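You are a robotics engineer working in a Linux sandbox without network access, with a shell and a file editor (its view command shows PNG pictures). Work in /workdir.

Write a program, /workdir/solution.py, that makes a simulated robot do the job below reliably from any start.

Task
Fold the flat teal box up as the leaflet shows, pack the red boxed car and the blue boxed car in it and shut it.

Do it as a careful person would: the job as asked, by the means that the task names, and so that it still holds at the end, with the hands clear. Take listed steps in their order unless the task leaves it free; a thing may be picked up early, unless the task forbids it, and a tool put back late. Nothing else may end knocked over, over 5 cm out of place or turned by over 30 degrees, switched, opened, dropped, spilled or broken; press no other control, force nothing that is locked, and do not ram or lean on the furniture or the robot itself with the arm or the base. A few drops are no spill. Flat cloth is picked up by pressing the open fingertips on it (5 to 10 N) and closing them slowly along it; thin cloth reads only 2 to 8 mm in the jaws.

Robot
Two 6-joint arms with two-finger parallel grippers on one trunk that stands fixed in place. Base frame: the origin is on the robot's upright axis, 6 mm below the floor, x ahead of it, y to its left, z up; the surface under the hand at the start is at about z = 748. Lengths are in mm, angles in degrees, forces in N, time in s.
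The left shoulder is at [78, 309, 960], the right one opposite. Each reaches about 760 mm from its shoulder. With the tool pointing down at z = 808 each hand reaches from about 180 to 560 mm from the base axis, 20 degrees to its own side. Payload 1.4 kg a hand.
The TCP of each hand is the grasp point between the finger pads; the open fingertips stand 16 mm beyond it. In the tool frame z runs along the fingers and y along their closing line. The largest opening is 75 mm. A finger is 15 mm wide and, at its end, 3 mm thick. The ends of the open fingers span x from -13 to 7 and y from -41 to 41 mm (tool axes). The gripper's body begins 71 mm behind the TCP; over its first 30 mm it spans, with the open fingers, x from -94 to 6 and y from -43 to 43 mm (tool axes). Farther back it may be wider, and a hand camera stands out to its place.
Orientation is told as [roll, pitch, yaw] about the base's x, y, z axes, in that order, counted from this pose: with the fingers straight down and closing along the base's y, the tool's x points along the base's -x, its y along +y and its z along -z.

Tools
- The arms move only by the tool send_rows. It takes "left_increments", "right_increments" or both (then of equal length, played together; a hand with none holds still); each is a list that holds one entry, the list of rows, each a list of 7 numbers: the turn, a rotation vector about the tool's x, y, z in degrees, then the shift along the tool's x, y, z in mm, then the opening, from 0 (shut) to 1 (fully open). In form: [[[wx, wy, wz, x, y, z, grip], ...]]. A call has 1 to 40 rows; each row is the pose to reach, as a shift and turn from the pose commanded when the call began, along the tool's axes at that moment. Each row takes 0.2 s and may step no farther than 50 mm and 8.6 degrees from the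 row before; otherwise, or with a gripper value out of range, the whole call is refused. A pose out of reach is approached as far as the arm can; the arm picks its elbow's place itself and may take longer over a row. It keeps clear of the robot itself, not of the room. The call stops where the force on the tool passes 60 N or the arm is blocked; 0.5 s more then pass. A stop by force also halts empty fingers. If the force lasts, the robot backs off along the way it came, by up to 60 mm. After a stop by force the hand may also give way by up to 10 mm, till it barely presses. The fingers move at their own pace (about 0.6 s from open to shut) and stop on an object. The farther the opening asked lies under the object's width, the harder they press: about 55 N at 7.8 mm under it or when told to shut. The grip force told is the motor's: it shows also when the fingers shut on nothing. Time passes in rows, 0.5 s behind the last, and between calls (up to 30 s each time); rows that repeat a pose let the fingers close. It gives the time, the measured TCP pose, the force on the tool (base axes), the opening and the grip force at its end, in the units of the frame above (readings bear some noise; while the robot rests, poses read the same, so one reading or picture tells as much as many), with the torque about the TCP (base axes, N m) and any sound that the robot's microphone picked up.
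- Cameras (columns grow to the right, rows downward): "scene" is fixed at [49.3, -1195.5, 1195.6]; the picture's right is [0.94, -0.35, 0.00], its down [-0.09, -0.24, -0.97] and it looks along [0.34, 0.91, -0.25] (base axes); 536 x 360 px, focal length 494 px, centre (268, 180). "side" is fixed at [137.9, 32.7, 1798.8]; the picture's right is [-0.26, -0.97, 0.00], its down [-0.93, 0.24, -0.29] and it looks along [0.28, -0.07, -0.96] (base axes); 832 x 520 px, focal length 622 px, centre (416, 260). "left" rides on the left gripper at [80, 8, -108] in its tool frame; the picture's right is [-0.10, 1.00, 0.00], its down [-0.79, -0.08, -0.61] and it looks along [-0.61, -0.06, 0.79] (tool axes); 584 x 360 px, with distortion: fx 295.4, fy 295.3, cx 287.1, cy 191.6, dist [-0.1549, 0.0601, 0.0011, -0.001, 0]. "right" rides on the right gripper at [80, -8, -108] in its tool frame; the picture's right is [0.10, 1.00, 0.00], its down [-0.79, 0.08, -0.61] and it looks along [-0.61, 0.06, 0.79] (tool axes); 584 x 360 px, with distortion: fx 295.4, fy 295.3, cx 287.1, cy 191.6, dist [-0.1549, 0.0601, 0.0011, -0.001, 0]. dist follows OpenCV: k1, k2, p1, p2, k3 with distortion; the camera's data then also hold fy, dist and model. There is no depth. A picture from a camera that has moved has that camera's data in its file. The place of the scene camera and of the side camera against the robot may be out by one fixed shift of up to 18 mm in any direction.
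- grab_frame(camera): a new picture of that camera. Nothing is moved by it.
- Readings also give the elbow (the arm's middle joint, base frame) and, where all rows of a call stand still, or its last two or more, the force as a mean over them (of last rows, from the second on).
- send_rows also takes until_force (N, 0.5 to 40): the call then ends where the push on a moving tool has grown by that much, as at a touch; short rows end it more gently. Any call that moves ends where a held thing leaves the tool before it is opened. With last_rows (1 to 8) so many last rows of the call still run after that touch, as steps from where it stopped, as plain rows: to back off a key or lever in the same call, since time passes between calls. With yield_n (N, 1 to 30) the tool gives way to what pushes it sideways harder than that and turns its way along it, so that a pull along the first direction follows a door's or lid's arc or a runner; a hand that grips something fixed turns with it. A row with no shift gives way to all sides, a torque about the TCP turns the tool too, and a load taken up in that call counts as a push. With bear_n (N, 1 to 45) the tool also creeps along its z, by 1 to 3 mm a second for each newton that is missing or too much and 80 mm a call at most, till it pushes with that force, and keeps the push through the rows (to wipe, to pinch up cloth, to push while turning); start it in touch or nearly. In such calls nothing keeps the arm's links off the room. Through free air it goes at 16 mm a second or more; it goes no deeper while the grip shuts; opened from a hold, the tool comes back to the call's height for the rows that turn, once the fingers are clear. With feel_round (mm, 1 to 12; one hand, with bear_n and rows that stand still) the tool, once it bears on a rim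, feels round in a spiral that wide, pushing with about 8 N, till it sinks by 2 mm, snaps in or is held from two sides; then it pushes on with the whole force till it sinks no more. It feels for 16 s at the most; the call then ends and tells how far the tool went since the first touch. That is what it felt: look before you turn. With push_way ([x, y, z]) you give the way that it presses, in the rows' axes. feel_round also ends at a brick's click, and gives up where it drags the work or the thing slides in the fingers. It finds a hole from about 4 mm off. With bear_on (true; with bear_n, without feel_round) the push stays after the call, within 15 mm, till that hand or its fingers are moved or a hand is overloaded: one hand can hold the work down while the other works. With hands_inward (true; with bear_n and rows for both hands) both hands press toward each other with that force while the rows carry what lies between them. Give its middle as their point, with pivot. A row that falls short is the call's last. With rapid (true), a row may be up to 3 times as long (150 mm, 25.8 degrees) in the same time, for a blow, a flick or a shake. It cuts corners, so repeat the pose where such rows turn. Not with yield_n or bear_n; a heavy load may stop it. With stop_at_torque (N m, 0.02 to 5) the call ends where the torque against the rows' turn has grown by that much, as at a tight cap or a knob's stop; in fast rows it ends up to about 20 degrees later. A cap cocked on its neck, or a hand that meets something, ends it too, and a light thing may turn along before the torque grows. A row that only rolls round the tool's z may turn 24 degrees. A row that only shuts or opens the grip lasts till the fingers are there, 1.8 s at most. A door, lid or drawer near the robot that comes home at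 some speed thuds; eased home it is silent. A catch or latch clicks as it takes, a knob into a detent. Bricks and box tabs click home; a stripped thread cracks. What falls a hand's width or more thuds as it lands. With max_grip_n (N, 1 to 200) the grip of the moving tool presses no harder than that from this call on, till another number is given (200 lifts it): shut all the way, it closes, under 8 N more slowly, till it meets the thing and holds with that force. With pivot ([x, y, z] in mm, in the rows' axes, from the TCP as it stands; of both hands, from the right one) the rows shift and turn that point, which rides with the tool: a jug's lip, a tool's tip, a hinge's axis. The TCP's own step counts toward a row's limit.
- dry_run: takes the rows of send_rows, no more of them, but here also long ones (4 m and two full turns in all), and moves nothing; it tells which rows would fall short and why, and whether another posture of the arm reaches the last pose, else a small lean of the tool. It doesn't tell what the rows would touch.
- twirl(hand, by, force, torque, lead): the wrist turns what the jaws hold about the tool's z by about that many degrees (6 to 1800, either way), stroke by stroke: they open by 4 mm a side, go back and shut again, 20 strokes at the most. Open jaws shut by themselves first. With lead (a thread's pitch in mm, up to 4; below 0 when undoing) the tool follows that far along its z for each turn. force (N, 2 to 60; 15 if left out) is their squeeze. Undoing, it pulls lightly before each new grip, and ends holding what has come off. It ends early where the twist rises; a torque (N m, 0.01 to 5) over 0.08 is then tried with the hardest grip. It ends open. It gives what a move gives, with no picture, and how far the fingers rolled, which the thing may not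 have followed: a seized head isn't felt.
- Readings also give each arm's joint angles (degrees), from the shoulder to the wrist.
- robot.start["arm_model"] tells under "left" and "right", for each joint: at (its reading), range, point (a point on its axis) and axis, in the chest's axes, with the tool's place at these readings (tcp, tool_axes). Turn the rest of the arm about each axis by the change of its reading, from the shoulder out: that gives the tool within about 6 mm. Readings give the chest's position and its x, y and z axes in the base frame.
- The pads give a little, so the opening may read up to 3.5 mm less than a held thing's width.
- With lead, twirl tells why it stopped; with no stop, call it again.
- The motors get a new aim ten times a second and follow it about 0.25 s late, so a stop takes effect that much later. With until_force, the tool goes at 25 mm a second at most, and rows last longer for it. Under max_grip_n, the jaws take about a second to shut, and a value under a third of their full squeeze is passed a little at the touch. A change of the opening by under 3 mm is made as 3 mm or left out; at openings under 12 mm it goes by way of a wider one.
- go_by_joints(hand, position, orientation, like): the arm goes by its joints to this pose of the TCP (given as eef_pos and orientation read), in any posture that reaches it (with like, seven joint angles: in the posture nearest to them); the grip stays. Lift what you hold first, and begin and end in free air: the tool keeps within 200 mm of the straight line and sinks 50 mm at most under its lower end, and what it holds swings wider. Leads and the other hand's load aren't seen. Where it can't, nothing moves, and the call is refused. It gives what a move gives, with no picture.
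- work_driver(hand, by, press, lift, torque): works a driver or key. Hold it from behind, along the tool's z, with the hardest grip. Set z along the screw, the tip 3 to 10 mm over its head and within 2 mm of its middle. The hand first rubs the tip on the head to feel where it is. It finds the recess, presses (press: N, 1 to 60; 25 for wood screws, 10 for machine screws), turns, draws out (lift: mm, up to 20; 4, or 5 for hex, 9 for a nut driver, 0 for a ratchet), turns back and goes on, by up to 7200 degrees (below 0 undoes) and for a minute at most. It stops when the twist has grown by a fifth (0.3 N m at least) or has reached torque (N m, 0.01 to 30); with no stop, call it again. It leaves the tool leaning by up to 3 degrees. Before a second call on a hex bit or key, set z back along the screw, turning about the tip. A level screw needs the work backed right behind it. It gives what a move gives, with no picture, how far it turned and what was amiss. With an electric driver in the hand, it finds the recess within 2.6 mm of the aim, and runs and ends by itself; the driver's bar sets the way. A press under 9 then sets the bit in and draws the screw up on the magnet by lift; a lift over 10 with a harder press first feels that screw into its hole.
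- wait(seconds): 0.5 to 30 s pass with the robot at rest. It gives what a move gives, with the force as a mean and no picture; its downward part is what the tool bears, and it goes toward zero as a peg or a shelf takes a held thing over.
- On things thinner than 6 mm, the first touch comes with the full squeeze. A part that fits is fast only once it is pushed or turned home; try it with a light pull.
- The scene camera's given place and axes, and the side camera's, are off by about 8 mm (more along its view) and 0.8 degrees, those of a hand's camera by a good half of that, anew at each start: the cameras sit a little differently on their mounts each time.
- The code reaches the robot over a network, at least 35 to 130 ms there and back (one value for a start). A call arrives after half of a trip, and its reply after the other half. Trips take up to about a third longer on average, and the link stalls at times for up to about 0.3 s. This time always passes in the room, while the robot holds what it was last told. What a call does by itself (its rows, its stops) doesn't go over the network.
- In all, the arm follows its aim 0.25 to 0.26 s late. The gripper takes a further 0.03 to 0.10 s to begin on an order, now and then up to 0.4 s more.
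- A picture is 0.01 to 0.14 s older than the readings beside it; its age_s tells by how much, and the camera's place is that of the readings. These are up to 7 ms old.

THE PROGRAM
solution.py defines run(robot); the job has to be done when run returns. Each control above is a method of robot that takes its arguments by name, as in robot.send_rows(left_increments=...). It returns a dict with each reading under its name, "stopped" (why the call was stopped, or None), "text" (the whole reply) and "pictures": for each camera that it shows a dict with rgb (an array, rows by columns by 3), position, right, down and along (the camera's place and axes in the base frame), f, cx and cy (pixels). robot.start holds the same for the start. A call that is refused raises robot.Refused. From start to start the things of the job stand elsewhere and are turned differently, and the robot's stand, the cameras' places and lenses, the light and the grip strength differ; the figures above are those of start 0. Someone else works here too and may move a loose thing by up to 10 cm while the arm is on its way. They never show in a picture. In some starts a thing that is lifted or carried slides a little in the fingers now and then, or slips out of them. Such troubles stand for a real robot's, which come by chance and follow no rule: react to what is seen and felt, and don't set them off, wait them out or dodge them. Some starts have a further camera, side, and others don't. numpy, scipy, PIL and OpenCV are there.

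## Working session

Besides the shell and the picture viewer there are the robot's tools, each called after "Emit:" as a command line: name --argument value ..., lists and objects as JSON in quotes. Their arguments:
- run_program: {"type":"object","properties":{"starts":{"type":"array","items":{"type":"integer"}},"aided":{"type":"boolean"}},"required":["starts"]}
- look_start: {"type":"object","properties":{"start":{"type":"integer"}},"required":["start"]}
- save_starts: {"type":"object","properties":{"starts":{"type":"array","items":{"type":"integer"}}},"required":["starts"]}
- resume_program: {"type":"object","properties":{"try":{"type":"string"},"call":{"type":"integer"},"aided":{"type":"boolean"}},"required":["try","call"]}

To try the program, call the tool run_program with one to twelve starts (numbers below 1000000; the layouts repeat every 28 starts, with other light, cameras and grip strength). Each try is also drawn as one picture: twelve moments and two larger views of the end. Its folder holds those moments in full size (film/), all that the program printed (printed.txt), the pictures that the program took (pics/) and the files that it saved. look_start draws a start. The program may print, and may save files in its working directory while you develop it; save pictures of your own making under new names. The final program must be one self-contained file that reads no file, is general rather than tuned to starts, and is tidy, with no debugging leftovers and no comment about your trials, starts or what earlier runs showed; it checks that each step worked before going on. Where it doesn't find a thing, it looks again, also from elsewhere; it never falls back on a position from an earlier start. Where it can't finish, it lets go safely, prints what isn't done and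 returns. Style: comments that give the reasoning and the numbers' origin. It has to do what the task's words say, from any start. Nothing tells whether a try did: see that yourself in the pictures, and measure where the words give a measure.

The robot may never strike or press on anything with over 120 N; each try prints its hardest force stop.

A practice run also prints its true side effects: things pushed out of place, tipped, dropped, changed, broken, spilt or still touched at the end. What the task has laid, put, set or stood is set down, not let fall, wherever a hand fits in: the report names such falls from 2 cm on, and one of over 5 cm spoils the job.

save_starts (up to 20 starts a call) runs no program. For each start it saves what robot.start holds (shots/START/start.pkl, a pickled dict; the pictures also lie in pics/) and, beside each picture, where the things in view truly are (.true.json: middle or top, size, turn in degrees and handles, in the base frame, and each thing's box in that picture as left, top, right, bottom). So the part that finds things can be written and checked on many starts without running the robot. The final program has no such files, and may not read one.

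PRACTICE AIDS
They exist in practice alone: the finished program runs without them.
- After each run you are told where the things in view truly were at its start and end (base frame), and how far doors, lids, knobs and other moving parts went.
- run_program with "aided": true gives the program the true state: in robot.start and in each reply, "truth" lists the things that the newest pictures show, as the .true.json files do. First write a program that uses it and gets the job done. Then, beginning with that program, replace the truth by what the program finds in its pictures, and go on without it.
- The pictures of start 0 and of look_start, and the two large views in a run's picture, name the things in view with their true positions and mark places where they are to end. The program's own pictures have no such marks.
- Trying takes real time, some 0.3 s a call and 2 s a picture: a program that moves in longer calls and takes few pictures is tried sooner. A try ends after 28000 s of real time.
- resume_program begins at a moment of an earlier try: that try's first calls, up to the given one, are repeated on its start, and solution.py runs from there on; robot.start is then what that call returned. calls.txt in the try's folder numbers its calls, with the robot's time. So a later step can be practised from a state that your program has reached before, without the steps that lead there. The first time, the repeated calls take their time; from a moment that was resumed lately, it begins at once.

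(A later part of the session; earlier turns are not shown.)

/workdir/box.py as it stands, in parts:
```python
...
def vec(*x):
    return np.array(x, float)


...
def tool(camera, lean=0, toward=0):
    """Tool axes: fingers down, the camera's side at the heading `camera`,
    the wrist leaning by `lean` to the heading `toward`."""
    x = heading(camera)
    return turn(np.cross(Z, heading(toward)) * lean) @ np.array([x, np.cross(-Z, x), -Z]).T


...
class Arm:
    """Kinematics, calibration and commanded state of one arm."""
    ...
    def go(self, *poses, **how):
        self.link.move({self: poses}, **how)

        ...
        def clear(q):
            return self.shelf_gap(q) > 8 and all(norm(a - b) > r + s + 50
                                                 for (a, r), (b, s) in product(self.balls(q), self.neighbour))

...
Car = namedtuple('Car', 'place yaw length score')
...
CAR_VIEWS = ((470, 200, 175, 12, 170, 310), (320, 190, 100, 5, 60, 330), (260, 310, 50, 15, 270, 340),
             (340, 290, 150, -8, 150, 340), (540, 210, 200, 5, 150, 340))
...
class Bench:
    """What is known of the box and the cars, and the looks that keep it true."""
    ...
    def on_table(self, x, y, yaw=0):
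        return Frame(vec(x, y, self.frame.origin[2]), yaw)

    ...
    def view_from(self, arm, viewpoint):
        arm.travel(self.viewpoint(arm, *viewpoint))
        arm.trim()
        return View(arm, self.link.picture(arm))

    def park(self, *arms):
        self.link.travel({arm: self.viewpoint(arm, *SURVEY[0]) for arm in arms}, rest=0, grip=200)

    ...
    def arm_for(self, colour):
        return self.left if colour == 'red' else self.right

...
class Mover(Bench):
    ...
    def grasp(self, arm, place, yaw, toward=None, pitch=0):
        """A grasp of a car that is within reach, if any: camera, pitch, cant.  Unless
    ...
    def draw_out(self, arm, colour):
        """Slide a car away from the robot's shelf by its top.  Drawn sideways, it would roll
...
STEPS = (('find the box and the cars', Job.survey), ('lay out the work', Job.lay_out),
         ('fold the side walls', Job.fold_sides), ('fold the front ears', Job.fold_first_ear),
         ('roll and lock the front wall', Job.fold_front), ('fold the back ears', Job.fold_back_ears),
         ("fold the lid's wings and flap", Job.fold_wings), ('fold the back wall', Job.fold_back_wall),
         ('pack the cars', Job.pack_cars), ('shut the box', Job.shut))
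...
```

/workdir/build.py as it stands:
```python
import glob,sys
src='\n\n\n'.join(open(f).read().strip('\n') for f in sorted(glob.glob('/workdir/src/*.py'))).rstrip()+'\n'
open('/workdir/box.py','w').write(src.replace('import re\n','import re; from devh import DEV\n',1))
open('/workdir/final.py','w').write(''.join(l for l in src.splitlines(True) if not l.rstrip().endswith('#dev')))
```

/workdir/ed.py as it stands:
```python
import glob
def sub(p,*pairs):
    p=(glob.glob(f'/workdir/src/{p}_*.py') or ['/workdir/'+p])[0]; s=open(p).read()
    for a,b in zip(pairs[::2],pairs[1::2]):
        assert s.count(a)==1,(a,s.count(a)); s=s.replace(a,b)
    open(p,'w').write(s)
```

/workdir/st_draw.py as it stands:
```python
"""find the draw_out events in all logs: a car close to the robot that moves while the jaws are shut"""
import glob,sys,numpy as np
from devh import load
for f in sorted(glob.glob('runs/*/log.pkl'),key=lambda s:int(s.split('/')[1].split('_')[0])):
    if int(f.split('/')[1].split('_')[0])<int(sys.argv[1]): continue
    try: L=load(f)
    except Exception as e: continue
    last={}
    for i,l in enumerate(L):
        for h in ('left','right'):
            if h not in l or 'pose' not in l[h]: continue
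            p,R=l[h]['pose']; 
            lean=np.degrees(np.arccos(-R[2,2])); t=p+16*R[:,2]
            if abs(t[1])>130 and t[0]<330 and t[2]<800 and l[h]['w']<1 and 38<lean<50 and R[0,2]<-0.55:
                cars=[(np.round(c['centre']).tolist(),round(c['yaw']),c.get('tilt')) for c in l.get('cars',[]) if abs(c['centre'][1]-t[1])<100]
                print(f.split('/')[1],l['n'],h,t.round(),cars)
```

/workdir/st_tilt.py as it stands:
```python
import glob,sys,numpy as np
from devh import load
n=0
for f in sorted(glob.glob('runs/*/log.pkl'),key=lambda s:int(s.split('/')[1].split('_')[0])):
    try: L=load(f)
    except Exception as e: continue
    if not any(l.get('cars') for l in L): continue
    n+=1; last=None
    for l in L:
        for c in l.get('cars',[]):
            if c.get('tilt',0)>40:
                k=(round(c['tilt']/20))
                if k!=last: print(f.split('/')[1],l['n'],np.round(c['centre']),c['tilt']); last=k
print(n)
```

```bash
cd /workdir && grep -n "def slab" -A6 geo.py; cat > dry5.py <<'E'
import dry2
from dry2 import *
dry2.ALL=False
Arm.within_reach=WR if 'WR' in dir() else Arm.within_reach
import importlib.util
spec=importlib.util.spec_from_file_location('b2','/workdir/box.py'); b2=importlib.util.module_from_spec(spec); spec.loader.exec_module(b2); b2.Trouble=Trouble
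Arm.within_reach=b2.Arm.within_reach
go(22,STEPS[1:8]); j=dry2.JOB; j.angles.update({'back wall':38,'flap':68,'left wing':92,'right wing':92}); print(j.frame)
sl=Mover.slide
def slide(arm,spot,way,R,gap):
    sl(arm,spot,way,R,gap); c=j.cars[COL]; j.cars[COL]=c._replace(place=c.place+0.85*way,score=1); print('   ->',j.cars[COL].place[:2].round(),end='')
Mover.slide=staticmethod(slide)
def seek(s,c): a=s.arm_for(c); s.view_from(a,CAR_VIEWS[0]); s.park(a)
Bench.seek_car=seek
COL='blue'; arm=j.right
for x,y in ((171,-289),(171,-240),(171,-190),(195,-320),(195,-240),(195,-170),(220,-160)):
  for yaw in (70,90,110):
    j.cars[COL]=Car(j.on_table(x,y).origin,yaw,86,1); dry2.rep.clear(); print('==',x,y,yaw,end='')
    for _ in range(5):
        c=j.cars[COL]
        if j.grasp(arm,c.place,c.yaw,264,8): break
        try: j.draw_out(arm,COL)
        except Trouble as e: print(e); break
    print()
    for v in dry2.rep.values(): print('      ',v[1])
E
python dry5.py 2>&1 | cut -c1-180 | sed -n '/Frame/,$p'
```

```text
21:def slab(P):
22-    d=np.c_[P[:,0]-168,np.abs(P[:,1])-440,np.abs(P[:,2]-855)-38]; return (np.linalg.norm(np.maximum(d,0),axis=1)+np.minimum(d.max(1),0)).min()
23-def ik(h,p,R,q0=None):
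24-    best=None
25-    for q in ([q0] if q0 is not None else [])+[np.array([np.degrees(np.arctan2(p[1]-KK[h].pt[0][1],p[0]-60)),30,90,40,90,r]) for r in(-70,70)]:
26-        q,e,m=KK[h].ik(p,R,q); q[5]=(q[5]+180)%360-180; m=np.minimum(q-KK[h].rng[:,0],KK[h].rng[:,1]-q).min()
27-        if e>1: m=-99
Frame(origin=array([332. ,  32. , 749.5]), yaw=-66)
== 171 -289 70   -> [ 209. -249.]
       draw_out:1312 r 0/1 tip[ 272. -178.  108.] q[ -1.  40.  94.  85.  77. -36.] joint-1
       draw_out:1314 slide:1181 r 8/9 tip[ 230. -273.   36.] room blue car-1
       draw_out:1314 slide:1182 r 14/16 tip[ 208. -219.   28.] room blue car-11
       draw_out:1314 slide:1184 r 0/8 tip[ 205. -213.   28.] room blue car-11
== 171 -289 90   -> [ 193. -239.]   -> [ 257. -275.]
       draw_out:1312 r 0/1 tip[ 220. -171.  108.] q[  7.  41.  95.  85.  72. -30.] joint-1 box flap-4
       draw_out:1314 slide:1181 r 0/8 tip[ 216. -181.   99.] box flap-6
       draw_out:1314 slide:1182 r 14/19 tip[ 235. -211.   28.] room blue car-13
       draw_out:1314 slide:1184 r 0/8 tip[ 256. -195.   28.] room blue car-13
== 171 -289 110   -> [ 209. -329.]
       draw_out:1312 r 0/1 tip[ 272. -178.  108.] q[ -1.  40.  94.  85.  77. -36.] joint-1
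       draw_out:1314 slide:1181 r 8/9 tip[ 230. -273.   36.] room blue car-1
       draw_out:1314 slide:1182 r 2/16 tip[ 230. -273.   28.] room blue car-9
       draw_out:1314 slide:1184 r 7/8 tip[ 291. -251.  128.] q[-10.  32. 106.  85.  83. -43.] joint-1
== 171 -240 70   -> [ 209. -200.]
       draw_out:1312 r 0/1 tip[ 227. -158.  108.] q[  6.  42.  92.  85.  72. -31.] joint-1
       draw_out:1314 slide:1181 r 2/9 tip[ 213. -190.   84.] box flap-4
       draw_out:1314 slide:1182 r 12/16 tip[ 168. -211.   28.] room blue car-9 box right wing-4
       draw_out:1314 slide:1184 r 4/8 tip[ 161. -193.   53.] box right wing-9
== 171 -240 90   -> [ 193. -290.]   -> [ 256. -254.]
       draw_out:1312 r 0/1 tip[ 227. -158.  108.] q[  6.  42.  92.  85.  72. -31.] joint-1
       draw_out:1314 slide:1181 r 2/9 tip[ 213. -190.   84.] box flap-4
       draw_out:1314 slide:1182 r 14/19 tip[ 228. -208.   28.] room blue car-13
       draw_out:1314 slide:1184 r 0/8 tip[ 225. -182.   28.] room blue car-13
== 171 -240 110   -> [ 209. -280.]
       draw_out:1312 r 0/1 tip[ 227. -158.  108.] q[  6.  42.  92.  85.  72. -31.] joint-1
       draw_out:1314 slide:1181 r 2/9 tip[ 213. -190.   84.] box flap-4
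       draw_out:1314 slide:1182 r 14/16 tip[ 240. -233.   28.] room blue car-11
       draw_out:1314 slide:1184 r 0/8 tip[ 246. -231.   28.] room blue car-11
== 171 -190 70   -> [ 175. -245.]   -> [ 224. -208.]
       draw_out:1312 r 0/1 tip[ 182. -138.  108.] q[ 14.  43.  89.  85.  67. -25.] joint-1 box flap-9
       draw_out:1314 slide:1181 r 0/9 tip[ 177. -148.  100.] box flap-9
       draw_out:1314 slide:1182 r 16/17 tip[ 174. -184.   28.] room blue car-13 box lid-9
       draw_out:1314 slide:1184 r 0/8 tip[ 174. -184.   28.] room blue car-13 box lid-9
== 171 -190 90   -> [ 193. -240.]   -> [ 256. -277.]
       draw_out:1312 r 0/1 tip[ 182. -138.  108.] q[ 14.  43.  89.  85.  67. -25.] joint-1 box flap-9
       draw_out:1314 slide:1181 r 0/9 tip[ 177. -148.  100.] box flap-9
       draw_out:1314 slide:1182 r 14/19 tip[ 236. -212.   28.] room blue car-13
       draw_out:1314 slide:1184 r 0/8 tip[ 257. -196.   28.] room blue car-13
== 171 -190 110   -> [ 209. -230.]   -> [ 265. -260.]
       draw_out:1312 r 0/1 tip[ 182. -138.  108.] q[ 14.  43.  89.  85.  67. -25.] joint-1 box flap-9
       draw_out:1314 slide:1181 r 0/9 tip[ 177. -148.  100.] box flap-9
       draw_out:1314 slide:1182 r 10/17 tip[ 212. -207.   28.] room blue car-13
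       draw_out:1314 slide:1184 r 0/8 tip[ 200. -211.   28.] room blue car-11
== 195 -320 70   -> [ 262. -274.]
       draw_out:1312 r 0/1 tip[ 294. -204.  108.] q[ -6.  39.  96.  85.  80. -40.] joint-1
       draw_out:1314 slide:1182 r 16/20 tip[ 248. -204.   28.] room blue car-13
       draw_out:1314 slide:1184 r 0/8 tip[ 244. -184.   28.] room blue car-9
== 195 -320 90   -> [ 262. -274.]
       draw_out:1312 r 0/1 tip[ 294. -204.  108.] q[ -6.  39.  96.  85.  80. -40.] joint-1
       draw_out:1314 slide:1182 r 16/20 tip[ 248. -204.   28.] room blue car-13
       draw_out:1314 slide:1184 r 0/8 tip[ 244. -184.   28.] room blue car-9
== 195 -320 110   -> [ 247. -258.]
       draw_out:1312 r 0/1 tip[ 294. -204.  108.] q[ -6.  39.  96.  85.  80. -40.] joint-1
       draw_out:1314 slide:1182 r 16/20 tip[ 229. -210.   28.] room blue car-13
       draw_out:1314 slide:1184 r 0/8 tip[ 220. -192.   28.] room blue car-13
== 195 -240 70   -> [ 265. -228.]
       draw_out:1312 r 0/1 tip[ 221. -172.  108.] q[  7.  41.  95.  85.  72. -30.] joint-1 box flap-3
       draw_out:1314 slide:1181 r 0/8 tip[ 217. -181.   99.] box flap-6
       draw_out:1314 slide:1182 r 12/18 tip[ 201. -197.   28.] room blue car-13 box lid-1
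       draw_out:1314 slide:1184 r 4/8 tip[ 209. -164.   53.] box lid-9
== 195 -240 90   -> [ 257. -276.]
       draw_out:1312 r 0/1 tip[ 221. -172.  108.] q[  7.  41.  95.  85.  72. -30.] joint-1 box flap-3
       draw_out:1314 slide:1181 r 0/8 tip[ 217. -181.   99.] box flap-6
       draw_out:1314 slide:1182 r 14/18 tip[ 240. -208.   28.] room blue car-13
       draw_out:1314 slide:1184 r 0/8 tip[ 257. -196.   28.] room blue car-13
== 195 -240 110   -> [ 263. -261.]
       draw_out:1312 r 0/1 tip[ 221. -172.  108.] q[  7.  41.  95.  85.  72. -30.] joint-1 box flap-3
       draw_out:1314 slide:1181 r 0/8 tip[ 217. -181.   99.] box flap-6
       draw_out:1314 slide:1182 r 12/18 tip[ 221. -208.   28.] room blue car-13
       draw_out:1314 slide:1184 r 0/8 tip[ 244. -182.   28.] room blue car-8
== 195 -170 70   -> [ 247. -232.]
       draw_out:1312 r 0/1 tip[ 157. -143.  108.] box flap-9
       draw_out:1314 slide:1181 r 2/8 tip[ 145. -171.   81.] box right wing-9
       draw_out:1314 slide:1182 r 16/20 tip[ 196. -196.   28.] room blue car-13 box lid-4
       draw_out:1314 slide:1184 r 0/8 tip[ 216. -190.   28.] room blue car-13
== 195 -170 90   -> [ 247. -232.]
       draw_out:1312 r 0/1 tip[ 157. -143.  108.] box flap-9
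       draw_out:1314 slide:1181 r 2/8 tip[ 145. -171.   81.] box right wing-9
       draw_out:1314 slide:1182 r 16/20 tip[ 196. -196.   28.] room blue car-13 box lid-4
       draw_out:1314 slide:1184 r 0/8 tip[ 216. -190.   28.] room blue car-13
== 195 -170 110   -> [ 247. -232.]
       draw_out:1312 r 0/1 tip[ 157. -143.  108.] box flap-9
       draw_out:1314 slide:1181 r 2/8 tip[ 145. -171.   81.] box right wing-9
       draw_out:1314 slide:1182 r 16/20 tip[ 196. -196.   28.] room blue car-13 box lid-4
       draw_out:1314 slide:1184 r 0/8 tip[ 216. -190.   28.] room blue car-13
== 220 -160 70
== 220 -160 90
== 220 -160 110
```

```bash
cd /workdir && sed -n '/def pack_cars/,$p' src/j_*.py; cat w_all.py
```

```text
    def pack_cars(self):
        right = self.right
        self.pack('red')
        self.park(self.left)
        self.park(right)
        if self.under_lid(self.cars['blue']):
            self.bring(ASIDE)
        if self.place != FOR_LID:
            self.put_aside('blue')
            self.bring(FOR_LID)
            self.fold_back_wall()
            self.park(self.left)
        self.pack('blue')
        views = [self.hover(right, vec(10, -5, 95), tool(0, 8, 0))]
        DEV.say('both', [round(find_car(views, c, right.frame.origin + Z * CARD, 45).score, 2) for c in WAITING])  #dev
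        for colour in WAITING:
            self.cars[colour] = find_car(views, colour, right.frame.origin + Z * CARD, 45)
        # From this close, only a car that lies level scores so high.
        expect(all(self.is_packed(colour, 0.6) for colour in WAITING), 'not both cars are in the box')
        right.go(right.at((30, -31, 170), tool(-20, 8, 0), OPEN), right.at((200, -31, 185), tool(270), OPEN))

    def attempt(self, step):
        """Do a step.  After any trouble let go, see how things stand, and take it up again."""
        slack = 1.8
        for count in range(ATTEMPTS):
            try:
                if count and self.cars:
                    self.find_box()
                    if self.place:
                        self.bring(self.place, slack)
                step(self)
                return True
            except Trouble as trouble:
                print(trouble)
                DEV.trouble(trouble)  #dev
                slack = 0.6 if 'reach' in str(trouble) else 1.8 if count < 2 else 1
                self.let_go()
        return False


ATTEMPTS = 8
STEPS = (('find the box and the cars', Job.survey), ('lay out the work', Job.lay_out),
         ('fold the side walls', Job.fold_sides), ('fold the front ears', Job.fold_first_ear),
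         ('roll and lock the front wall', Job.fold_front), ('fold the back ears', Job.fold_back_ears),
         ("fold the lid's wings and flap", Job.fold_wings), ('fold the back wall', Job.fold_back_wall),
         ('pack the cars', Job.pack_cars), ('shut the box', Job.shut))


def run(robot):
    job = Job(robot)
    for k, (_, step) in enumerate(STEPS):
        if not job.attempt(step):
            print('Not done:', ', '.join(what for what, _ in STEPS[k:]))
            return
    print('The box is folded, packed and shut.')
import sys; sys.path.insert(0,'/workdir')
import box,traceback,glob
from box import *
from devh import *
box.ATTEMPTS=5; box.print=lambda *a:0
def run(robot):
    k0=0
    if robot.start['t']>1:
        f=[f for f in sorted(glob.glob('/workdir/runs/*/state_*.pkl')) if f[14:17]>='073']
        key=[*robot.start['left_eef_pos'],*robot.start['right_eef_pos']]
        f=min(f[::-1],key=lambda f:round(norm(np.concatenate([a.reading[0] for a in pickle.load(open(f,'rb'))[0].arms])-key),2))
        job=DEV.restore(robot,f); k0=int(f[f.rindex('_')+1:-4]); DEV.say('FROM',f)
    else: job=Job(Counted(robot))
    DEV.dump('start.pkl',load(f[:f.rindex('/')]+'/start.pkl')[0] if k0 else {k:v for k,v in robot.start.items() if k!='pictures'})
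    for k in range(k0,len(STEPS)):
        if k>k0: DEV.save(job,k)
        if not job.attempt(STEPS[k][1]): print('FAILED',k); return
    DEV.say('DONE')
```

```bash
cd /workdir && python - <<'E'
from ed import sub
sub('h', "tool(150 * arm.sign, 44, 20 * arm.sign)", "tool(150 * arm.sign, 43, 15 * arm.sign)", "vec(275, 265 * arm.sign)", "vec(272, 275 * arm.sign)")
E
python build.py; python dry5.py 2>&1 | cut -c1-180 | sed -n '/Frame/,$p' | grep -v "room blue car-[0-9]*$" | head -70; cmp solution.py w_all.py
```

```text
Frame(origin=array([332. ,  32. , 749.5]), yaw=-66)
== 171 -289 70   -> [ 209. -249.]
       draw_out:1312 r 0/1 tip[ 271. -181.  108.] q[  0.  41.  93.  86.  79. -34.] joint-2
== 171 -289 90   -> [ 193. -239.]   -> [ 257. -275.]
       draw_out:1312 r 0/1 tip[ 219. -174.  108.] q[  9.  40.  96.  84.  74. -27.] joint-0 box flap-7
       draw_out:1314 slide:1181 r 0/8 tip[ 215. -183.   99.] box flap-8
== 171 -289 110   -> [ 209. -329.]
       draw_out:1312 r 0/1 tip[ 271. -181.  108.] q[  0.  41.  93.  86.  79. -34.] joint-2
       draw_out:1314 slide:1184 r 7/8 tip[ 291. -251.  128.] q[ -8.  31. 107.  85.  85. -40.] joint-1
== 171 -240 70   -> [ 209. -200.]
       draw_out:1312 r 0/1 tip[ 226. -161.  108.] q[  8.  41.  92.  85.  74. -28.] joint-1 box flap-4
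       draw_out:1314 slide:1181 r 0/9 tip[ 222. -171.  100.] box flap-8
       draw_out:1314 slide:1182 r 12/16 tip[ 168. -211.   28.] room blue car-9 box right wing-5
       draw_out:1314 slide:1184 r 0/8 tip[ 161. -193.   28.] room blue car-7 box flap-9
== 171 -240 90   -> [ 193. -290.]   -> [ 252. -256.]
       draw_out:1312 r 0/1 tip[ 226. -161.  108.] q[  8.  41.  92.  85.  74. -28.] joint-1 box flap-4
       draw_out:1314 slide:1181 r 0/9 tip[ 222. -171.  100.] box flap-8
== 171 -240 110   -> [ 209. -280.]
       draw_out:1312 r 0/1 tip[ 226. -161.  108.] q[  8.  41.  92.  85.  74. -28.] joint-1 box flap-4
       draw_out:1314 slide:1181 r 0/9 tip[ 222. -171.  100.] box flap-8
== 171 -190 70   -> [ 175. -245.]   -> [ 224. -208.]
       draw_out:1312 r 0/1 tip[ 180. -141.  108.] q[ 15.  43.  89.  85.  70. -22.] joint-1 box flap-9
       draw_out:1314 slide:1181 r 2/9 tip[ 167. -171.   84.] box flap-9
       draw_out:1314 slide:1182 r 16/17 tip[ 174. -184.   28.] room blue car-13 box right wing-9
       draw_out:1314 slide:1184 r 0/8 tip[ 174. -184.   28.] room blue car-13 box right wing-9
== 171 -190 90   -> [ 193. -240.]   -> [ 257. -277.]
       draw_out:1312 r 0/1 tip[ 180. -141.  108.] q[ 15.  43.  89.  85.  70. -22.] joint-1 box flap-9
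       draw_out:1314 slide:1181 r 2/9 tip[ 167. -171.   84.] box flap-9
== 171 -190 110   -> [ 209. -230.]   -> [ 263. -268.]
       draw_out:1312 r 0/1 tip[ 180. -141.  108.] q[ 15.  43.  89.  85.  70. -22.] joint-1 box flap-9
       draw_out:1314 slide:1181 r 2/9 tip[ 167. -171.   84.] box flap-9
== 195 -320 70   -> [ 260. -282.]
       draw_out:1312 r 0/1 tip[ 293. -207.  108.] q[ -5.  40.  96.  86.  83. -37.] joint-2
== 195 -320 90   -> [ 260. -282.]
       draw_out:1312 r 0/1 tip[ 293. -207.  108.] q[ -5.  40.  96.  86.  83. -37.] joint-2
== 195 -320 110   -> [ 244. -262.]
       draw_out:1312 r 0/1 tip[ 293. -207.  108.] q[ -5.  40.  96.  86.  83. -37.] joint-2
== 195 -240 70   -> [ 241. -295.]
       draw_out:1312 r 0/1 tip[ 220. -175.  108.] q[  8.  40.  96.  84.  74. -27.] joint-0 box flap-8
       draw_out:1314 slide:1181 r 0/8 tip[ 216. -183.   99.] box flap-8
== 195 -240 90   -> [ 257. -276.]
       draw_out:1312 r 0/1 tip[ 220. -175.  108.] q[  8.  40.  96.  84.  74. -27.] joint-0 box flap-8
       draw_out:1314 slide:1181 r 0/8 tip[ 216. -183.   99.] box flap-8
== 195 -240 110   -> [ 260. -270.]
       draw_out:1312 r 0/1 tip[ 220. -175.  108.] q[  8.  40.  96.  84.  74. -27.] joint-0 box flap-8
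       draw_out:1314 slide:1181 r 0/8 tip[ 216. -183.   99.] box flap-8
== 195 -170 70   -> [ 243. -235.]
       draw_out:1312 r 0/1 tip[ 156. -146.  108.] q[ 19.  43.  91.  84.  68. -19.] joint-0 box lid-9
       draw_out:1314 slide:1181 r 2/8 tip[ 144. -172.   81.] box right wing-9
       draw_out:1314 slide:1182 r 16/20 tip[ 198. -201.   28.] room blue car-13 box lid-4
== 195 -170 90   -> [ 243. -235.]
       draw_out:1312 r 0/1 tip[ 156. -146.  108.] q[ 19.  43.  91.  84.  68. -19.] joint-0 box lid-9
       draw_out:1314 slide:1181 r 2/8 tip[ 144. -172.   81.] box right wing-9
       draw_out:1314 slide:1182 r 16/20 tip[ 198. -201.   28.] room blue car-13 box lid-4
== 195 -170 110   -> [ 243. -235.]
       draw_out:1312 r 0/1 tip[ 156. -146.  108.] q[ 19.  43.  91.  84.  68. -19.] joint-0 box lid-9
       draw_out:1314 slide:1181 r 2/8 tip[ 144. -172.   81.] box right wing-9
       draw_out:1314 slide:1182 r 16/20 tip[ 198. -201.   28.] room blue car-13 box lid-4
== 220 -160 70
== 220 -160 90
== 220 -160 110
```

Emit:
resume_program --try "122_start414" --call 407 --aided true

```text
start 414: the program ran to its end; ended at 1097 s after 236 calls; force stops 0; side effects: none; picture: runs/123_start414/film.png
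truly, at the start (base frame, mm): flat teal box middle [336.0, -84.0, 751.0], turned -87.0 degrees; boxed car middle [271.0, 186.0, 763.0], turned -84.0 degrees; flat teal box inside top [338.0, -84.0, 753.0], turned -87.0 degrees; boxed car middle [258.0, -304.0, 763.0], turned 173.0 degrees; flat teal box left front ear middle [238.0, 8.0, 751.0], turned to -0.0 degrees (shut 90.0, open 0.0); flat teal box right side middle [342.0, -182.0, 751.0], turned to 0.0 degrees (shut 90.0, open 0.0); flat teal box left side middle [330.0, 14.0, 751.0], turned to 0.0 degrees (shut 90.0, open 0.0); flat teal box right front ear middle [249.0, -188.0, 751.0], turned to -0.0 degrees (shut 90.0, open 0.0); flat teal box right back ear middle [432.0, -177.0, 751.0], turned to 0.0 degrees (shut 90.0, open 0.0); flat teal box front wall middle [245.0, -90.0, 751.0], turned to -0.0 degrees (shut 90.0, open 0.0); flat teal box wall top middle [220.0, -91.0, 751.0], turned to -0.0 degrees (shut 90.0, open 0.0); flat teal box inner wall middle [196.0, -93.0, 751.0], turned to 0.0 degrees (shut 90.0, open 0.0); flat teal box left back ear middle [420.0, 19.0, 751.0], turned to 0.0 degrees (shut 90.0, open 0.0); flat teal box back wall middle [427.0, -79.0, 751.0], turned to -0.0 degrees (shut 90.0, open 0.0); flat teal box right lid wing middle [520.0, -162.0, 751.0], turned to 0.0 degrees (shut 90.0, open 0.0); crank pulley middle [256.0, -421.0, 759.0], turned -95.0 degrees
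truly, at the end (base frame, mm): flat teal box middle [334.0, 36.0, 751.0], turned -157.0 degrees; boxed car middle [364.0, 46.0, 766.0], turned -66.0 degrees; flat teal box inside top [334.0, 34.0, 753.0], turned -157.0 degrees; square mast middle [416.0, 368.0, 834.0], turned -95.0 degrees; battery cover middle [273.0, 340.0, 763.0], turned -95.0 degrees; flat teal box wall top middle [308.0, 97.0, 795.0], turned to 89.2 degrees (shut 90.0, open 0.0); flat teal box left front ear middle [354.0, 116.0, 773.0], turned to 89.5 degrees (shut 90.0, open 0.0); flat teal box front wall middle [307.0, 100.0, 773.0], turned to 89.3 degrees (shut 90.0, open 0.0); flat teal box inner wall middle [310.0, 93.0, 773.0], turned to 89.8 degrees (shut 90.0, open 0.0); flat teal box lid flap middle [311.0, 89.0, 772.0], turned to 84.4 degrees (shut 90.0, open 0.0); crank pulley middle [256.0, -421.0, 759.0], turned -95.0 degrees; intake manifold middle [365.0, -431.0, 761.0], turned -95.0 degrees; flat teal box right front ear middle [263.0, 78.0, 773.0], turned to 89.5 degrees (shut 90.0, open 0.0); flat teal box right back ear middle [311.0, -45.0, 773.0], turned to 89.3 degrees (shut 90.0, open 0.0); flat teal box left side middle [404.0, 66.0, 773.0], turned to 89.7 degrees (shut 90.0, open 0.0); flat teal box left lid wing middle [401.0, 59.0, 776.0], turned to 92.6 degrees (shut 90.0, open 0.0)
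truly, parts that move: flat teal box left front ear turns from 90 (shut) to 0 (open) degrees: -0 at the start, -47.6 to 140.8 on the way, 89.5 at the end; flat teal box right side turns from 90 (shut) to 0 (open) degrees: 0 at the start, 0 to 132.6 on the way, 89.7 at the end; flat teal box left side turns from 90 (shut) to 0 (open) degrees: 0 at the start, 0 to 152.1 on the way, 89.7 at the end; flat teal box right front ear turns from 90 (shut) to 0 (open) degrees: -0 at the start, -0 to 148.4 on the way, 89.5 at the end; flat teal box right back ear turns from 90 (shut) to 0 (open) degrees: 0 at the start, -0.4 to 172 on the way, 89.3 at the end; flat teal box front wall turns from 90 (shut) to 0 (open) degrees: -0 at the start, -0 to 90.7 on the way, 89.3 at the end; flat teal box wall top turns from 90 (shut) to 0 (open) degrees: -0 at the start, -0 to 90.6 on the way, 89.2 at the end; flat teal box inner wall turns from 90 (shut) to 0 (open) degrees: 0 at the start, 0 to 121.6 on the way, 89.8 at the end
```

```bash
cd /workdir && grep -v " nip " runs/123_start414/dev.txt | cut -c1-170 | head -50; python st_draw.py 123; python st_tilt.py; sed -n '/SAVED 9/,$p' runs/122_start416/dev.txt | cut -c1-190 | head -70
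```

```text
407 762s FROM /workdir/runs/122_start414/state_8.pkl
409 766s car red [490.5 212.  751.8] 0 score 0.95 err [-1.  -0.3 -2.4]
444 802s gripped red [180.   0.  -0.] [-100.1  210.8    9.1] 33.4 g4 <335 36 751 -66 0> BW38 FL68 FW89 IW90 LBE91 LFE90 LS89 LW93 RBE91 RFE90 RS89 RW91 WT89
447 807s slip red [-1.5 -1.5  6. ] 79.0 79.0 0.60 true [-5.5  2.2 15.8] tilt 1
449 810s look l 0.92/112 [ 1.2  1.3  0.7 -0.6] BW?36/38~3.0
449 810s slip red [-3.1 -1.4  9. ] 79.0 79.0 0.61 true [-3.9  0.3 18.2] tilt 1
451 814s set red [ 1.  -1.7  4. ] [-4.1 31.7 15.5] 33.4 g5 <335 35 751 -66 0> 
456 820s car red [365.   45.2 760. ] 115 score 0.89 err [-0.5  2.9 -1.4]
460 828s car blue [ 249.5 -240.5  751.8] 90 score 0.87 err [-0.8  4.1 -0.4]
505 876s TROUBLE nothing is between the fingers pack_cars:2006 pack:1427 pick_car:1345 feel_shut:320  
515 888s let go  
517 891s look l 0.98/207 [-0.2  1.5  0.5 -0.7] BW?39/38~1.5 FL?68/68~2.1 LBE?90/91~1.3 LW?92/93~1.9 RBE?90/91~1.6 RW?92/91~0.9
522 898s car blue [ 408.  -380.   751.8] 85 score 0.26 err [232.7 -90.7  -6.4]
524 901s car blue [ 172.  -285.   751.8] 88 score 0.32 err [-3.3  4.3 -3.9]
526 904s car blue [ 171.5 -287.   751.8] 90 score 0.82 err [-3.8  2.3 -1.4]
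533 925s car blue [ 408.  -383.5  751.8] 85 score 0.28 err [ 205.9 -147.8   -5.4]
535 928s car blue [ 201.5 -233.5  751.8] 90 score 0.91 err [-0.6  2.2 -0.4]
542 945s car blue [ 408.  -381.5  751.8] 88 score 0.26 err [ 138.1 -111.4   -2.9]
544 948s car blue [ 268.  -267.   751.8] 90 score 0.64 err [-1.9  3.1 -0.4]
547 954s car blue [ 269.5 -267.   751.8] 90 score 0.88 err [-0.4  3.1 -0.4]
590 999s gripped blue [270.   8.  -0.] [ 68.2 -39.3   8.7] 33.4 g4  
593 1004s slip blue [0.4 1.5 3. ] 82.5 82.5 0.62 true [-7.6  5.4 14.9] tilt 1
595 1008s look r 0.89/132 [-1.7  3.1  0.3 -0.7]
595 1008s slip blue [-3.6  1.5  6.6] 82.5 82.5 0.65 true [-7.8  1.  15.4] tilt 0
597 1011s set blue [-2.   1.8  1.5] [ 10.9 -29.6  11.5] 33.4 g4  
602 1018s car blue [312.6  15.2 758.1] 115 score 0.89 err [ 3.5  0.2 -0.4]
604 1019s look r 0.99/172 [ 0.   3.5  0.4 -0.9]
605 1020s both [np.float64(0.9), np.float64(0.89)]
606 1024s SAVED 9
608 1027s look l 0.98/180 [-0.5 -1.4  0.2 -0.7]
611 1030s look r 0.94/381 [-1.5  0.   0.1 -0.5]
615 1043s up [ 54.2  -2.5 148.2] 72.3 g0 <335 37 752 -66 0> BW91 LID8
616 1046s slid 51 [58.7  0.4 93.4] 72.3 g0 <335 38 751 -66 0> LID12
618 1049s shove 2.2 lag -0.2 [23.3  0.  67.1] [24.1  0.7 66.6] 72.5 g0  LID62
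619 1050s backed [ 0. -0.  0.] [23.   0.6 63.8] 56.4 g0 <335 37 751 -66 0> LID66
621 1053s look l 0.92/129 [-0.3 -1.3 -0.6 -0.9] LID?67/66~1.6
623 1057s 66 66 4.0 front [23.   0.6 63.8] rear [72.   0.9 31.9] [-64.5   0.1  88.7] 0.0 g34  
624 1058s 66 81 4.0 front [21.4 -0.2 63.4] rear [70.2  0.  31.4] [-57.3   2.2  82.9] 0.0 g33 <335 37 751 -67 0> FL84 LID68
625 1060s 66 108 4.0 front [22.3 -0.3 63.4] rear [71.2 -0.1 31.3] [-50.9   2.3  79.9] 0.0 g33  BW88 FL104 LID71
626 1061s 66 108 3.3 front [23.3 -0.2 63.1] rear [72.4 -0.1 31.3] [-50.9   2.1  79.1] 0.0 g33  FL101 LID72
627 1063s 73 106 2.8 front [23.5 -0.2 61.6] rear [72.8  0.  30.2] [-53.7   2.1  64.8] 0.0 g33  BW86 LID80 RBE89
628 1065s 79 103 2.2 front [24.8 -0.1 51.4] rear [74.6  0.3 20.9] [-55.3   2.8  50.3] 0.0 g33 <337 34 751 -67 0> FL91 LID86
629 1066s 85 103 2.0 front [25.3 -0.1 50.4] rear [75.2  0.2 19.9] [-55.3   2.5  49.5] 0.0 g34  
630 1068s eased <336 34 751 -67 0> LID88
632 1070s pressed [20.5 -1.4 40.4] 69.8 g1 <334 36 751 -67 0> BW88 FL84 LID95
638 1086s cars [0, 0]
641 1092s look r 0.99/213 [-0.2  3.4  0.5 -0.8]
643 1096s proud -1.0
643 1096s DONE
123_start414 529 right [ 174. -288.  791.] [([168.0, -282.0, 763.0], -90, 0)]
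123_start414 530 right [ 204. -233.  779.] [([196.0, -230.0, 763.0], -91, 0)]
123_start414 538 right [ 194. -233.  789.] [([196.0, -229.0, 763.0], -91, 0)]
123_start414 539 right [ 263. -270.  778.] [([262.0, -264.0, 763.0], -91, 0)]
122_start414 538 [ 198. -282.  767.] 90
44
518 901s SAVED 9
520 904s look l 0.98/182 [-0.4 -0.4 -0.6 -0.5] BW?38/38~1.8
523 907s look r 0.94/366 [-0.2 -2.3  0.2 -0.3]
527 920s up [ 53.5   0.5 150.8] 72.2 g0 <336 37 743 -64 0> BW91 LID8
528 922s slid 48 [61.6 -0.3 91. ] 72.2 g0 <336 37 743 -65 0> 
530 926s shove 2.2 lag 0.4 [26.1  0.  65.9] [32.2  1.2 63.9] 72.2 g0 <335 38 743 -65 0> LID60 WT91
531 927s backed [-0.   0.  -0.1] [31.5 -0.1 62.1] 53.0 g0 <335 37 743 -66 0> LID63
533 930s look l 0.97/142 [-0.6 -0.9 -1.   0.2] LID?64/63~1.6
535 933s 64 67 4.0 front [29.5 -0.7 61.9] rear [75.8 -0.7 32.3] [-62.5   0.1  91.6] 0.0 g38 <333 39 743 -66 0> 
536 935s 64 82 4.0 front [25.2 -1.2 64.2] rear [71.3 -1.5 34.2] [-54.1   1.5  87.7] 0.0 g37 <334 38 743 -66 0> FL86
537 936s 64 108 4.0 front [25.  -1.3 63.2] rear [71.  -1.6 33. ] [-48.4   2.7  82.9] 0.0 g38 <335 34 743 -67 0> FL90 LID69
538 938s 66 108 3.0 front [25.  -1.4 62.9] rear [71.4 -1.6 32.6] [-49.    2.5  80.2] 0.0 g37  BW89 LID71
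539 940s 73 106 2.0 front [25.3 -0.8 58.2] rear [72.1 -1.2 28.4] [-53.4   1.7  63.9] 0.0 g37  FL89 LID76
540 941s 79 103 2.0 front [25.2 -0.6 57.6] rear [71.9 -1.1 27.8] [-57.2   0.5  53.3] 0.0 g37  
541 943s 85 103 2.0 front [24.7 -0.4 57. ] rear [71.4 -0.8 27.2] [-57.6  -0.2  52.9] 0.0 g37 <335 35 743 -67 0> 
542 944s eased <335 36 743 -67 0> FL77
544 946s pressed [19.5  0.9 47.8] 70.2 g2 <334 39 743 -67 0> BW91 FL43 LID84
550 962s cars [np.float64(0.55), np.float64(0.67)]
551 965s TROUBLE the lid has sprung open shut:1902 check_shut:1911 <322 62 743 -66 0> FL55 LBE89 LID48
561 973s let go  
563 976s look l 0.72/181 [18.3  0.7  0.2 -0.2] BW?53/52~2.0 LID?53/48~2.0 FL?49/55~1.2 LBE?6/89~3.0 LW?1/91~2.0 RBE?10/89~1.5 RW?91/90~1.1
566 982s look l 0.90/138 [-0.4 -0.7 -0.2 -0.7] LID52/48~2.4 FL49/55~3.0 LBE?91/89~1.4 LW1/91~0.7 RBE10/89~2.8
569 986s look r 0.75/204 [-3.9 -1.6  0.3 -0.3] FL49/55~2.8 LW1/91~0.7 RBE10/89~3.0
572 999s low [28.9 -2.2 65.8] 55.4 g0 <321 63 743 -67 0> LID65
573 1000s shove 2.2 lag -1.1 [22.2  0.  67.5] [22.  -1.5 66.4] 72.2 g0  BW88 LID70
574 1001s backed [ 0.1 -0.   0.2] [24.8 -1.6 62.8] 57.3 g0  LID74
576 1005s look l 0.64/79 [-0.8 -0.6 -0.3  0. ] LID?72/74~1.9 FL49/56~3.0 LW1/91~0.7 RBE10/90~2.9
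578 1008s 71 49 4.0 front [24.8 -1.6 62.8] rear [74.8 -1.6 30.9] [-69.5   1.7  80.3] 0.0 g38  
579 1010s 71 64 4.0 front [21.7 -1.7 64.2] rear [71.4 -1.8 31.9] [-61.3   4.4  75.3] 0.0 g37 <320 67 743 -67 0> BW86 FL80
580 1011s 71 108 4.0 front [22.5 -2.7 64. ] rear [72.4 -2.8 31.9] [-50.9   1.7  67.3] 0.0 g38 <319 66 743 -67 0> FL112 LID76 RBE89
581 1013s 71 108 3.1 front [22.8 -2.6 63.9] rear [72.6 -2.7 31.8] [-51.6   2.4  67.1] 0.0 g38  
582 1014s 73 106 2.4 front [22.7 -2.5 63.3] rear [72.7 -2.6 31.5] [-52.8   1.7  64.5] 0.0 g38  FL108
583 1016s 79 103 2.0 front [22.3 -1.4 58.6] rear [72.4 -1.5 26.9] [-55.7   1.6  49.9] 0.0 g38 <320 66 743 -67 0> FL105 LID80
584 1017s 85 103 2.0 front [22.  -1.1 56.2] rear [72.5 -1.2 24.4] [-55.8   0.9  50. ] 0.0 g38 <320 65 743 -67 0> LID82
585 1018s eased  FL85 LID95
587 1021s pressed [19.  -0.4 41.9] 70.6 g1 <320 64 743 -67 0> 
593 1037s cars [0, 0]
596 1043s look r 0.67/173 [ 1.2  3.1  0.6 -0.3] LW1/91~0.7 RBE10/89~3.0
598 1048s proud -1.0
598 1048s DONE
```

```bash
cd /workdir && python build.py && cp -r src src_bak_123 && cp final.py solution.py && grep -c DEV solution.py; awk 'length>120' solution.py | wc -l; python -m pyflakes solution.py 2>&1 | head; python -c "import solution" && wc solution.py; sed -n '/def draw_out/,/def under_lid/p' solution.py
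```

```text
0
0
python3.13: No module named pyflakes
  1985  12969 102736 solution.py
    def draw_out(self, arm, colour):
        """Slide a car away from the robot's shelf by its top.  Drawn sideways, it would roll
        over, so the less far the fingers get behind its middle, the more it goes lengthways."""
        car = self.cars[colour]
        expect(car.place[0] < SHELF_EDGE[0] + 90, f'the {colour} car is out of reach')
        arm.frame, R = Frame(car.place, 0), tool(150 * arm.sign, 43, 15 * arm.sign)
        behind = np.clip(car.place[0] - SHELF_EDGE[0] - 8, -6, 10)
        wish, limit = vec(272, 275 * arm.sign) - car.place[:2], 36 + 2.4 * behind
        off = wrap(atan(*wish[::-1]) - car.yaw, 180)
        way = heading(atan(*wish[::-1]) - off + np.clip(off, -limit, limit)) * min(norm(wish), 75 + 2 * behind)
        spot = vec(-behind, 0, CAR_HEIGHT)
        arm.travel(arm.at(spot + vec(wish[0], 0, 80), R))
        self.cars[colour] = car._replace(score=0)
        self.slide(arm, spot, way, R, 0)
        self.seek_car(colour)

    def under_lid(self, car):
```

Emit:
run_program --starts '[424,425,426,427,428,429,430,431,432,433,434,435]'

```text
start 424: the program ran to its end; ended at 876 s after 506 calls; force stops 0; side effects: none; picture: runs/124_start424/film.png
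truly, at the start (base frame, mm): flat teal box middle [339.0, 36.0, 736.0], turned -61.0 degrees; boxed car middle [287.0, 291.0, 749.0], turned -170.0 degrees; flat teal box inside top [340.0, 36.0, 738.0], turned -61.0 degrees; boxed car middle [424.0, -173.0, 749.0], turned -78.0 degrees; finned valve cover middle [395.0, -417.0, 744.0], turned -89.0 degrees; carburetor middle [285.0, -419.0, 748.0], turned -89.0 degrees; flat teal box left back ear middle [371.0, 165.0, 736.0], turned to 0.0 degrees (shut 90.0, open 0.0); flat teal box left side middle [292.0, 122.0, 736.0], turned to 0.0 degrees (shut 90.0, open 0.0); flat teal box left lid wing middle [454.0, 199.0, 736.0], turned to 0.0 degrees (shut 90.0, open 0.0); intake manifold middle [398.0, -337.0, 746.0], turned -89.0 degrees; crank pulley middle [288.0, -339.0, 743.0], turned -89.0 degrees; model engine leaflet middle [576.0, -544.0, 868.0], turned -89.0 degrees; square mast middle [364.0, 463.0, 820.0], turned -89.0 degrees; flat teal box back wall middle [419.0, 79.0, 736.0], turned to -0.0 degrees (shut 90.0, open 0.0); flat teal box left front ear middle [210.0, 77.0, 736.0], turned to -0.0 degrees (shut 90.0, open 0.0); flat teal box lid middle [494.0, 120.0, 736.0], turned to -0.0 degrees (shut 90.0, open 0.0)
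truly, at the end (base frame, mm): flat teal box middle [335.0, 31.0, 736.0], turned -155.0 degrees; boxed car middle [364.0, 36.0, 752.0], turned 115.0 degrees; flat teal box inside top [335.0, 29.0, 738.0], turned -155.0 degrees; boxed car middle [312.0, 14.0, 752.0], turned -66.0 degrees; crank pulley middle [288.0, -339.0, 743.0], turned -89.0 degrees; intake manifold middle [398.0, -337.0, 746.0], turned -89.0 degrees; flat teal box wall top middle [307.0, 91.0, 780.0], turned to 88.3 degrees (shut 90.0, open 0.0); square mast middle [364.0, 463.0, 820.0], turned -89.0 degrees; flat teal box left front ear middle [352.0, 112.0, 758.0], turned to 89.5 degrees (shut 90.0, open 0.0); carburetor middle [285.0, -419.0, 748.0], turned -89.0 degrees; flat teal box front wall middle [306.0, 94.0, 758.0], turned to 89.3 degrees (shut 90.0, open 0.0); flat teal box inner wall middle [309.0, 87.0, 758.0], turned to 90.7 degrees (shut 90.0, open 0.0); flat teal box lid flap middle [310.0, 83.0, 759.0], turned to 85.2 degrees (shut 90.0, open 0.0); finned valve cover middle [395.0, -417.0, 744.0], turned -89.0 degrees; battery cover middle [224.0, 420.0, 748.0], turned -89.0 degrees; flat teal box right front ear middle [262.0, 70.0, 758.0], turned to 89.5 degrees (shut 90.0, open 0.0)
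truly, parts that move: flat teal box left back ear turns from 90 (shut) to 0 (open) degrees: 0 at the start, -41.5 to 172 on the way, 89.4 at the end; flat teal box left side turns from 90 (shut) to 0 (open) degrees: 0 at the start, 0 to 150.4 on the way, 89.4 at the end; flat teal box left lid wing turns from 90 (shut) to 0 (open) degrees: 0 at the start, 0 to 172 on the way, 89 at the end; flat teal box back wall turns from 90 (shut) to 0 (open) degrees: -0 at the start, -0.8 to 90.6 on the way, 87.1 at the end; flat teal box left front ear turns from 90 (shut) to 0 (open) degrees: -0 at the start, -41.6 to 150.1 on the way, 89.5 at the end; flat teal box lid turns from 90 (shut) to 0 (open) degrees: -0 at the start, -0 to 94.3 on the way, 94.3 at the end; flat teal box right front ear turns from 90 (shut) to 0 (open) degrees: -0 at the start, -2.1 to 148.3 on the way, 89.5 at the end; flat teal box front wall turns from 90 (shut) to 0 (open) degrees: -0 at the start, -0 to 90.7 on the way, 89.3 at the end
The box is folded, packed and shut.

start 425: the program ran to its end; ended at 889 s after 485 calls; force stops 0; side effects: none; picture: runs/124_start425/film.png
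truly, at the start (base frame, mm): flat teal box middle [419.0, -65.0, 744.0], turned -105.0 degrees; boxed car middle [456.0, 181.0, 756.0], turned -36.0 degrees; flat teal box inside top [420.0, -66.0, 746.0], turned -105.0 degrees; boxed car middle [394.0, -236.0, 756.0], turned -73.0 degrees; flat teal box right side middle [394.0, -160.0, 744.0], turned to 0.0 degrees (shut 90.0, open 0.0); flat teal box right front ear middle [304.0, -137.0, 744.0], turned to -0.0 degrees (shut 90.0, open 0.0); block battery middle [300.0, 436.0, 753.0], turned -88.0 degrees; square mast middle [442.0, 400.0, 828.0], turned -88.0 degrees; knurled top nut middle [288.0, 511.0, 754.0], turned -178.0 degrees; flat teal box right back ear middle [481.0, -183.0, 744.0], turned to 0.0 degrees (shut 90.0, open 0.0); battery cover middle [303.0, 356.0, 756.0], turned -88.0 degrees; flat teal box front wall middle [331.0, -42.0, 744.0], turned to -0.0 degrees (shut 90.0, open 0.0); flat teal box wall top middle [307.0, -36.0, 744.0], turned to -0.0 degrees (shut 90.0, open 0.0); flat teal box inner wall middle [283.0, -30.0, 744.0], turned to 0.0 degrees (shut 90.0, open 0.0); flat teal box back wall middle [507.0, -88.0, 744.0], turned to -0.0 degrees (shut 90.0, open 0.0); white lamp pod middle [282.0, 600.0, 755.0], turned -88.0 degrees
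truly, at the end (base frame, mm): flat teal box middle [332.0, 34.0, 744.0], turned -155.0 degrees; boxed car middle [363.0, 42.0, 759.0], turned -65.0 degrees; flat teal box inside top [332.0, 33.0, 746.0], turned -155.0 degrees; boxed car middle [308.0, 21.0, 759.0], turned 115.0 degrees; battery cover middle [303.0, 356.0, 756.0], turned -88.0 degrees; square mast middle [442.0, 400.0, 828.0], turned -88.0 degrees; flat teal box wall top middle [304.0, 94.0, 787.0], turned to 89.1 degrees (shut 90.0, open 0.0); flat teal box left front ear middle [349.0, 115.0, 766.0], turned to 89.5 degrees (shut 90.0, open 0.0); flat teal box front wall middle [302.0, 97.0, 766.0], turned to 89.3 degrees (shut 90.0, open 0.0); crank pulley middle [377.0, -402.0, 751.0], turned -88.0 degrees; flat teal box inner wall middle [305.0, 91.0, 766.0], turned to 90.0 degrees (shut 90.0, open 0.0); flat teal box lid flap middle [307.0, 86.0, 766.0], turned to 84.8 degrees (shut 90.0, open 0.0); block battery middle [300.0, 436.0, 753.0], turned -88.0 degrees; flat teal box right front ear middle [259.0, 73.0, 766.0], turned to 89.5 degrees (shut 90.0, open 0.0); flat teal box left side middle [401.0, 66.0, 766.0], turned to 89.5 degrees (shut 90.0, open 0.0); flat teal box left lid wing middle [399.0, 60.0, 769.0], turned to 91.7 degrees (shut 90.0, open 0.0)
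truly, parts that move: flat teal box right side turns from 90 (shut) to 0 (open) degrees: 0 at the start, 0 to 136 on the way, 89.5 at the end; flat teal box right front ear turns from 90 (shut) to 0 (open) degrees: -0 at the start, -2.7 to 147.3 on the way, 89.5 at the end; flat teal box right back ear turns from 90 (shut) to 0 (open) degrees: 0 at the start, -2.7 to 172 on the way, 89.4 at the end; flat teal box front wall turns from 90 (shut) to 0 (open) degrees: -0 at the start, -0 to 90.7 on the way, 89.3 at the end; flat teal box wall top turns from 90 (shut) to 0 (open) degrees: -0 at the start, -0 to 90.1 on the way, 89.1 at the end; flat teal box inner wall turns from 90 (shut) to 0 (open) degrees: 0 at the start, 0 to 120.3 on the way, 90 at the end; flat teal box back wall turns from 90 (shut) to 0 (open) degrees: -0 at the start, -1.2 to 90.6 on the way, 87.2 at the end; flat teal box left front ear turns from 90 (shut) to 0 (open) degrees: -0 at the start, -41.1 to 149.9 on the way, 89.5 at the end
The box is folded, packed and shut.

start 426: the program ran to its end; ended at 972 s after 564 calls; force stops 0; side effects: none; picture: runs/124_start426/film.png
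truly, at the start (base frame, mm): flat teal box middle [438.0, -33.0, 737.0], turned -83.0 degrees; boxed car middle [379.0, 178.0, 750.0], turned -63.0 degrees; flat teal box inside top [440.0, -33.0, 738.0], turned -83.0 degrees; boxed car middle [303.0, -311.0, 751.0], turned -69.0 degrees; flat teal box left front ear middle [334.0, 53.0, 737.0], turned to -0.0 degrees (shut 90.0, open 0.0); flat teal box right front ear middle [358.0, -142.0, 737.0], turned to -0.0 degrees (shut 90.0, open 0.0); flat teal box left side middle [426.0, 64.0, 737.0], turned to 0.0 degrees (shut 90.0, open 0.0); flat teal box wall top middle [323.0, -47.0, 737.0], turned to -0.0 degrees (shut 90.0, open 0.0); flat teal box front wall middle [348.0, -44.0, 737.0], turned to -0.0 degrees (shut 90.0, open 0.0); flat teal box inner wall middle [299.0, -50.0, 737.0], turned to 0.0 degrees (shut 90.0, open 0.0); flat teal box right side middle [450.0, -131.0, 737.0], turned to 0.0 degrees (shut 90.0, open 0.0); crank pulley middle [293.0, -415.0, 744.0], turned -97.0 degrees; flat teal box left back ear middle [516.0, 75.0, 737.0], turned to 0.0 degrees (shut 90.0, open 0.0); intake manifold middle [402.0, -427.0, 746.0], turned -97.0 degrees; flat teal box right back ear middle [540.0, -119.0, 737.0], turned to 0.0 degrees (shut 90.0, open 0.0); flat teal box back wall middle [528.0, -22.0, 737.0], turned to -0.0 degrees (shut 90.0, open 0.0)
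truly, at the end (base frame, mm): flat teal box middle [333.0, 34.0, 737.0], turned -156.0 degrees; flat teal box inside top [333.0, 32.0, 738.0], turned -156.0 degrees; boxed car middle [308.0, 15.0, 753.0], turned 114.0 degrees; battery cover middle [329.0, 346.0, 747.0], turned -97.0 degrees; flat teal box wall top middle [305.0, 94.0, 780.0], turned to 90.6 degrees (shut 90.0, open 0.0); square mast middle [473.0, 370.0, 815.0], turned -97.0 degrees; flat teal box left front ear middle [351.0, 114.0, 758.0], turned to 89.5 degrees (shut 90.0, open 0.0); crank pulley middle [293.0, -415.0, 744.0], turned -97.0 degrees; flat teal box front wall middle [304.0, 97.0, 758.0], turned to 89.3 degrees (shut 90.0, open 0.0); flat teal box inner wall middle [307.0, 91.0, 758.0], turned to 88.5 degrees (shut 90.0, open 0.0); flat teal box lid flap middle [309.0, 86.0, 757.0], turned to 84.3 degrees (shut 90.0, open 0.0); block battery middle [338.0, 425.0, 745.0], turned -97.0 degrees; intake manifold middle [402.0, -427.0, 746.0], turned -97.0 degrees; flat teal box right front ear middle [260.0, 74.0, 758.0], turned to 89.5 degrees (shut 90.0, open 0.0); flat teal box left side middle [402.0, 65.0, 758.0], turned to 89.6 degrees (shut 90.0, open 0.0); flat teal box right back ear middle [312.0, -48.0, 758.0], turned to 89.4 degrees (shut 90.0, open 0.0)
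truly, parts that move: flat teal box left front ear turns from 90 (shut) to 0 (open) degrees: -0 at the start, -72 to 148.6 on the way, 89.5 at the end; flat teal box right front ear turns from 90 (shut) to 0 (open) degrees: -0 at the start, -0.9 to 148.8 on the way, 89.5 at the end; flat teal box left side turns from 90 (shut) to 0 (open) degrees: 0 at the start, 0 to 159.1 on the way, 89.6 at the end; flat teal box wall top turns from 90 (shut) to 0 (open) degrees: -0 at the start, -0 to 91.2 on the way, 90.6 at the end; flat teal box front wall turns from 90 (shut) to 0 (open) degrees: -0 at the start, -0 to 90.7 on the way, 89.3 at the end; flat teal box inner wall turns from 90 (shut) to 0 (open) degrees: 0 at the start, 0 to 119.9 on the way, 88.5 at the end; flat teal box right side turns from 90 (shut) to 0 (open) degrees: 0 at the start, 0 to 134.6 on the way, 89.6 at the end; flat teal box left back ear turns from 90 (shut) to 0 (open) degrees: 0 at the start, -71.9 to 172 on the way, 89.3 at the end
The box is folded, packed and shut.

start 427: the program ran to its end; ended at 855 s after 476 calls; force stops 0; side effects: none; picture: runs/124_start427/film.png
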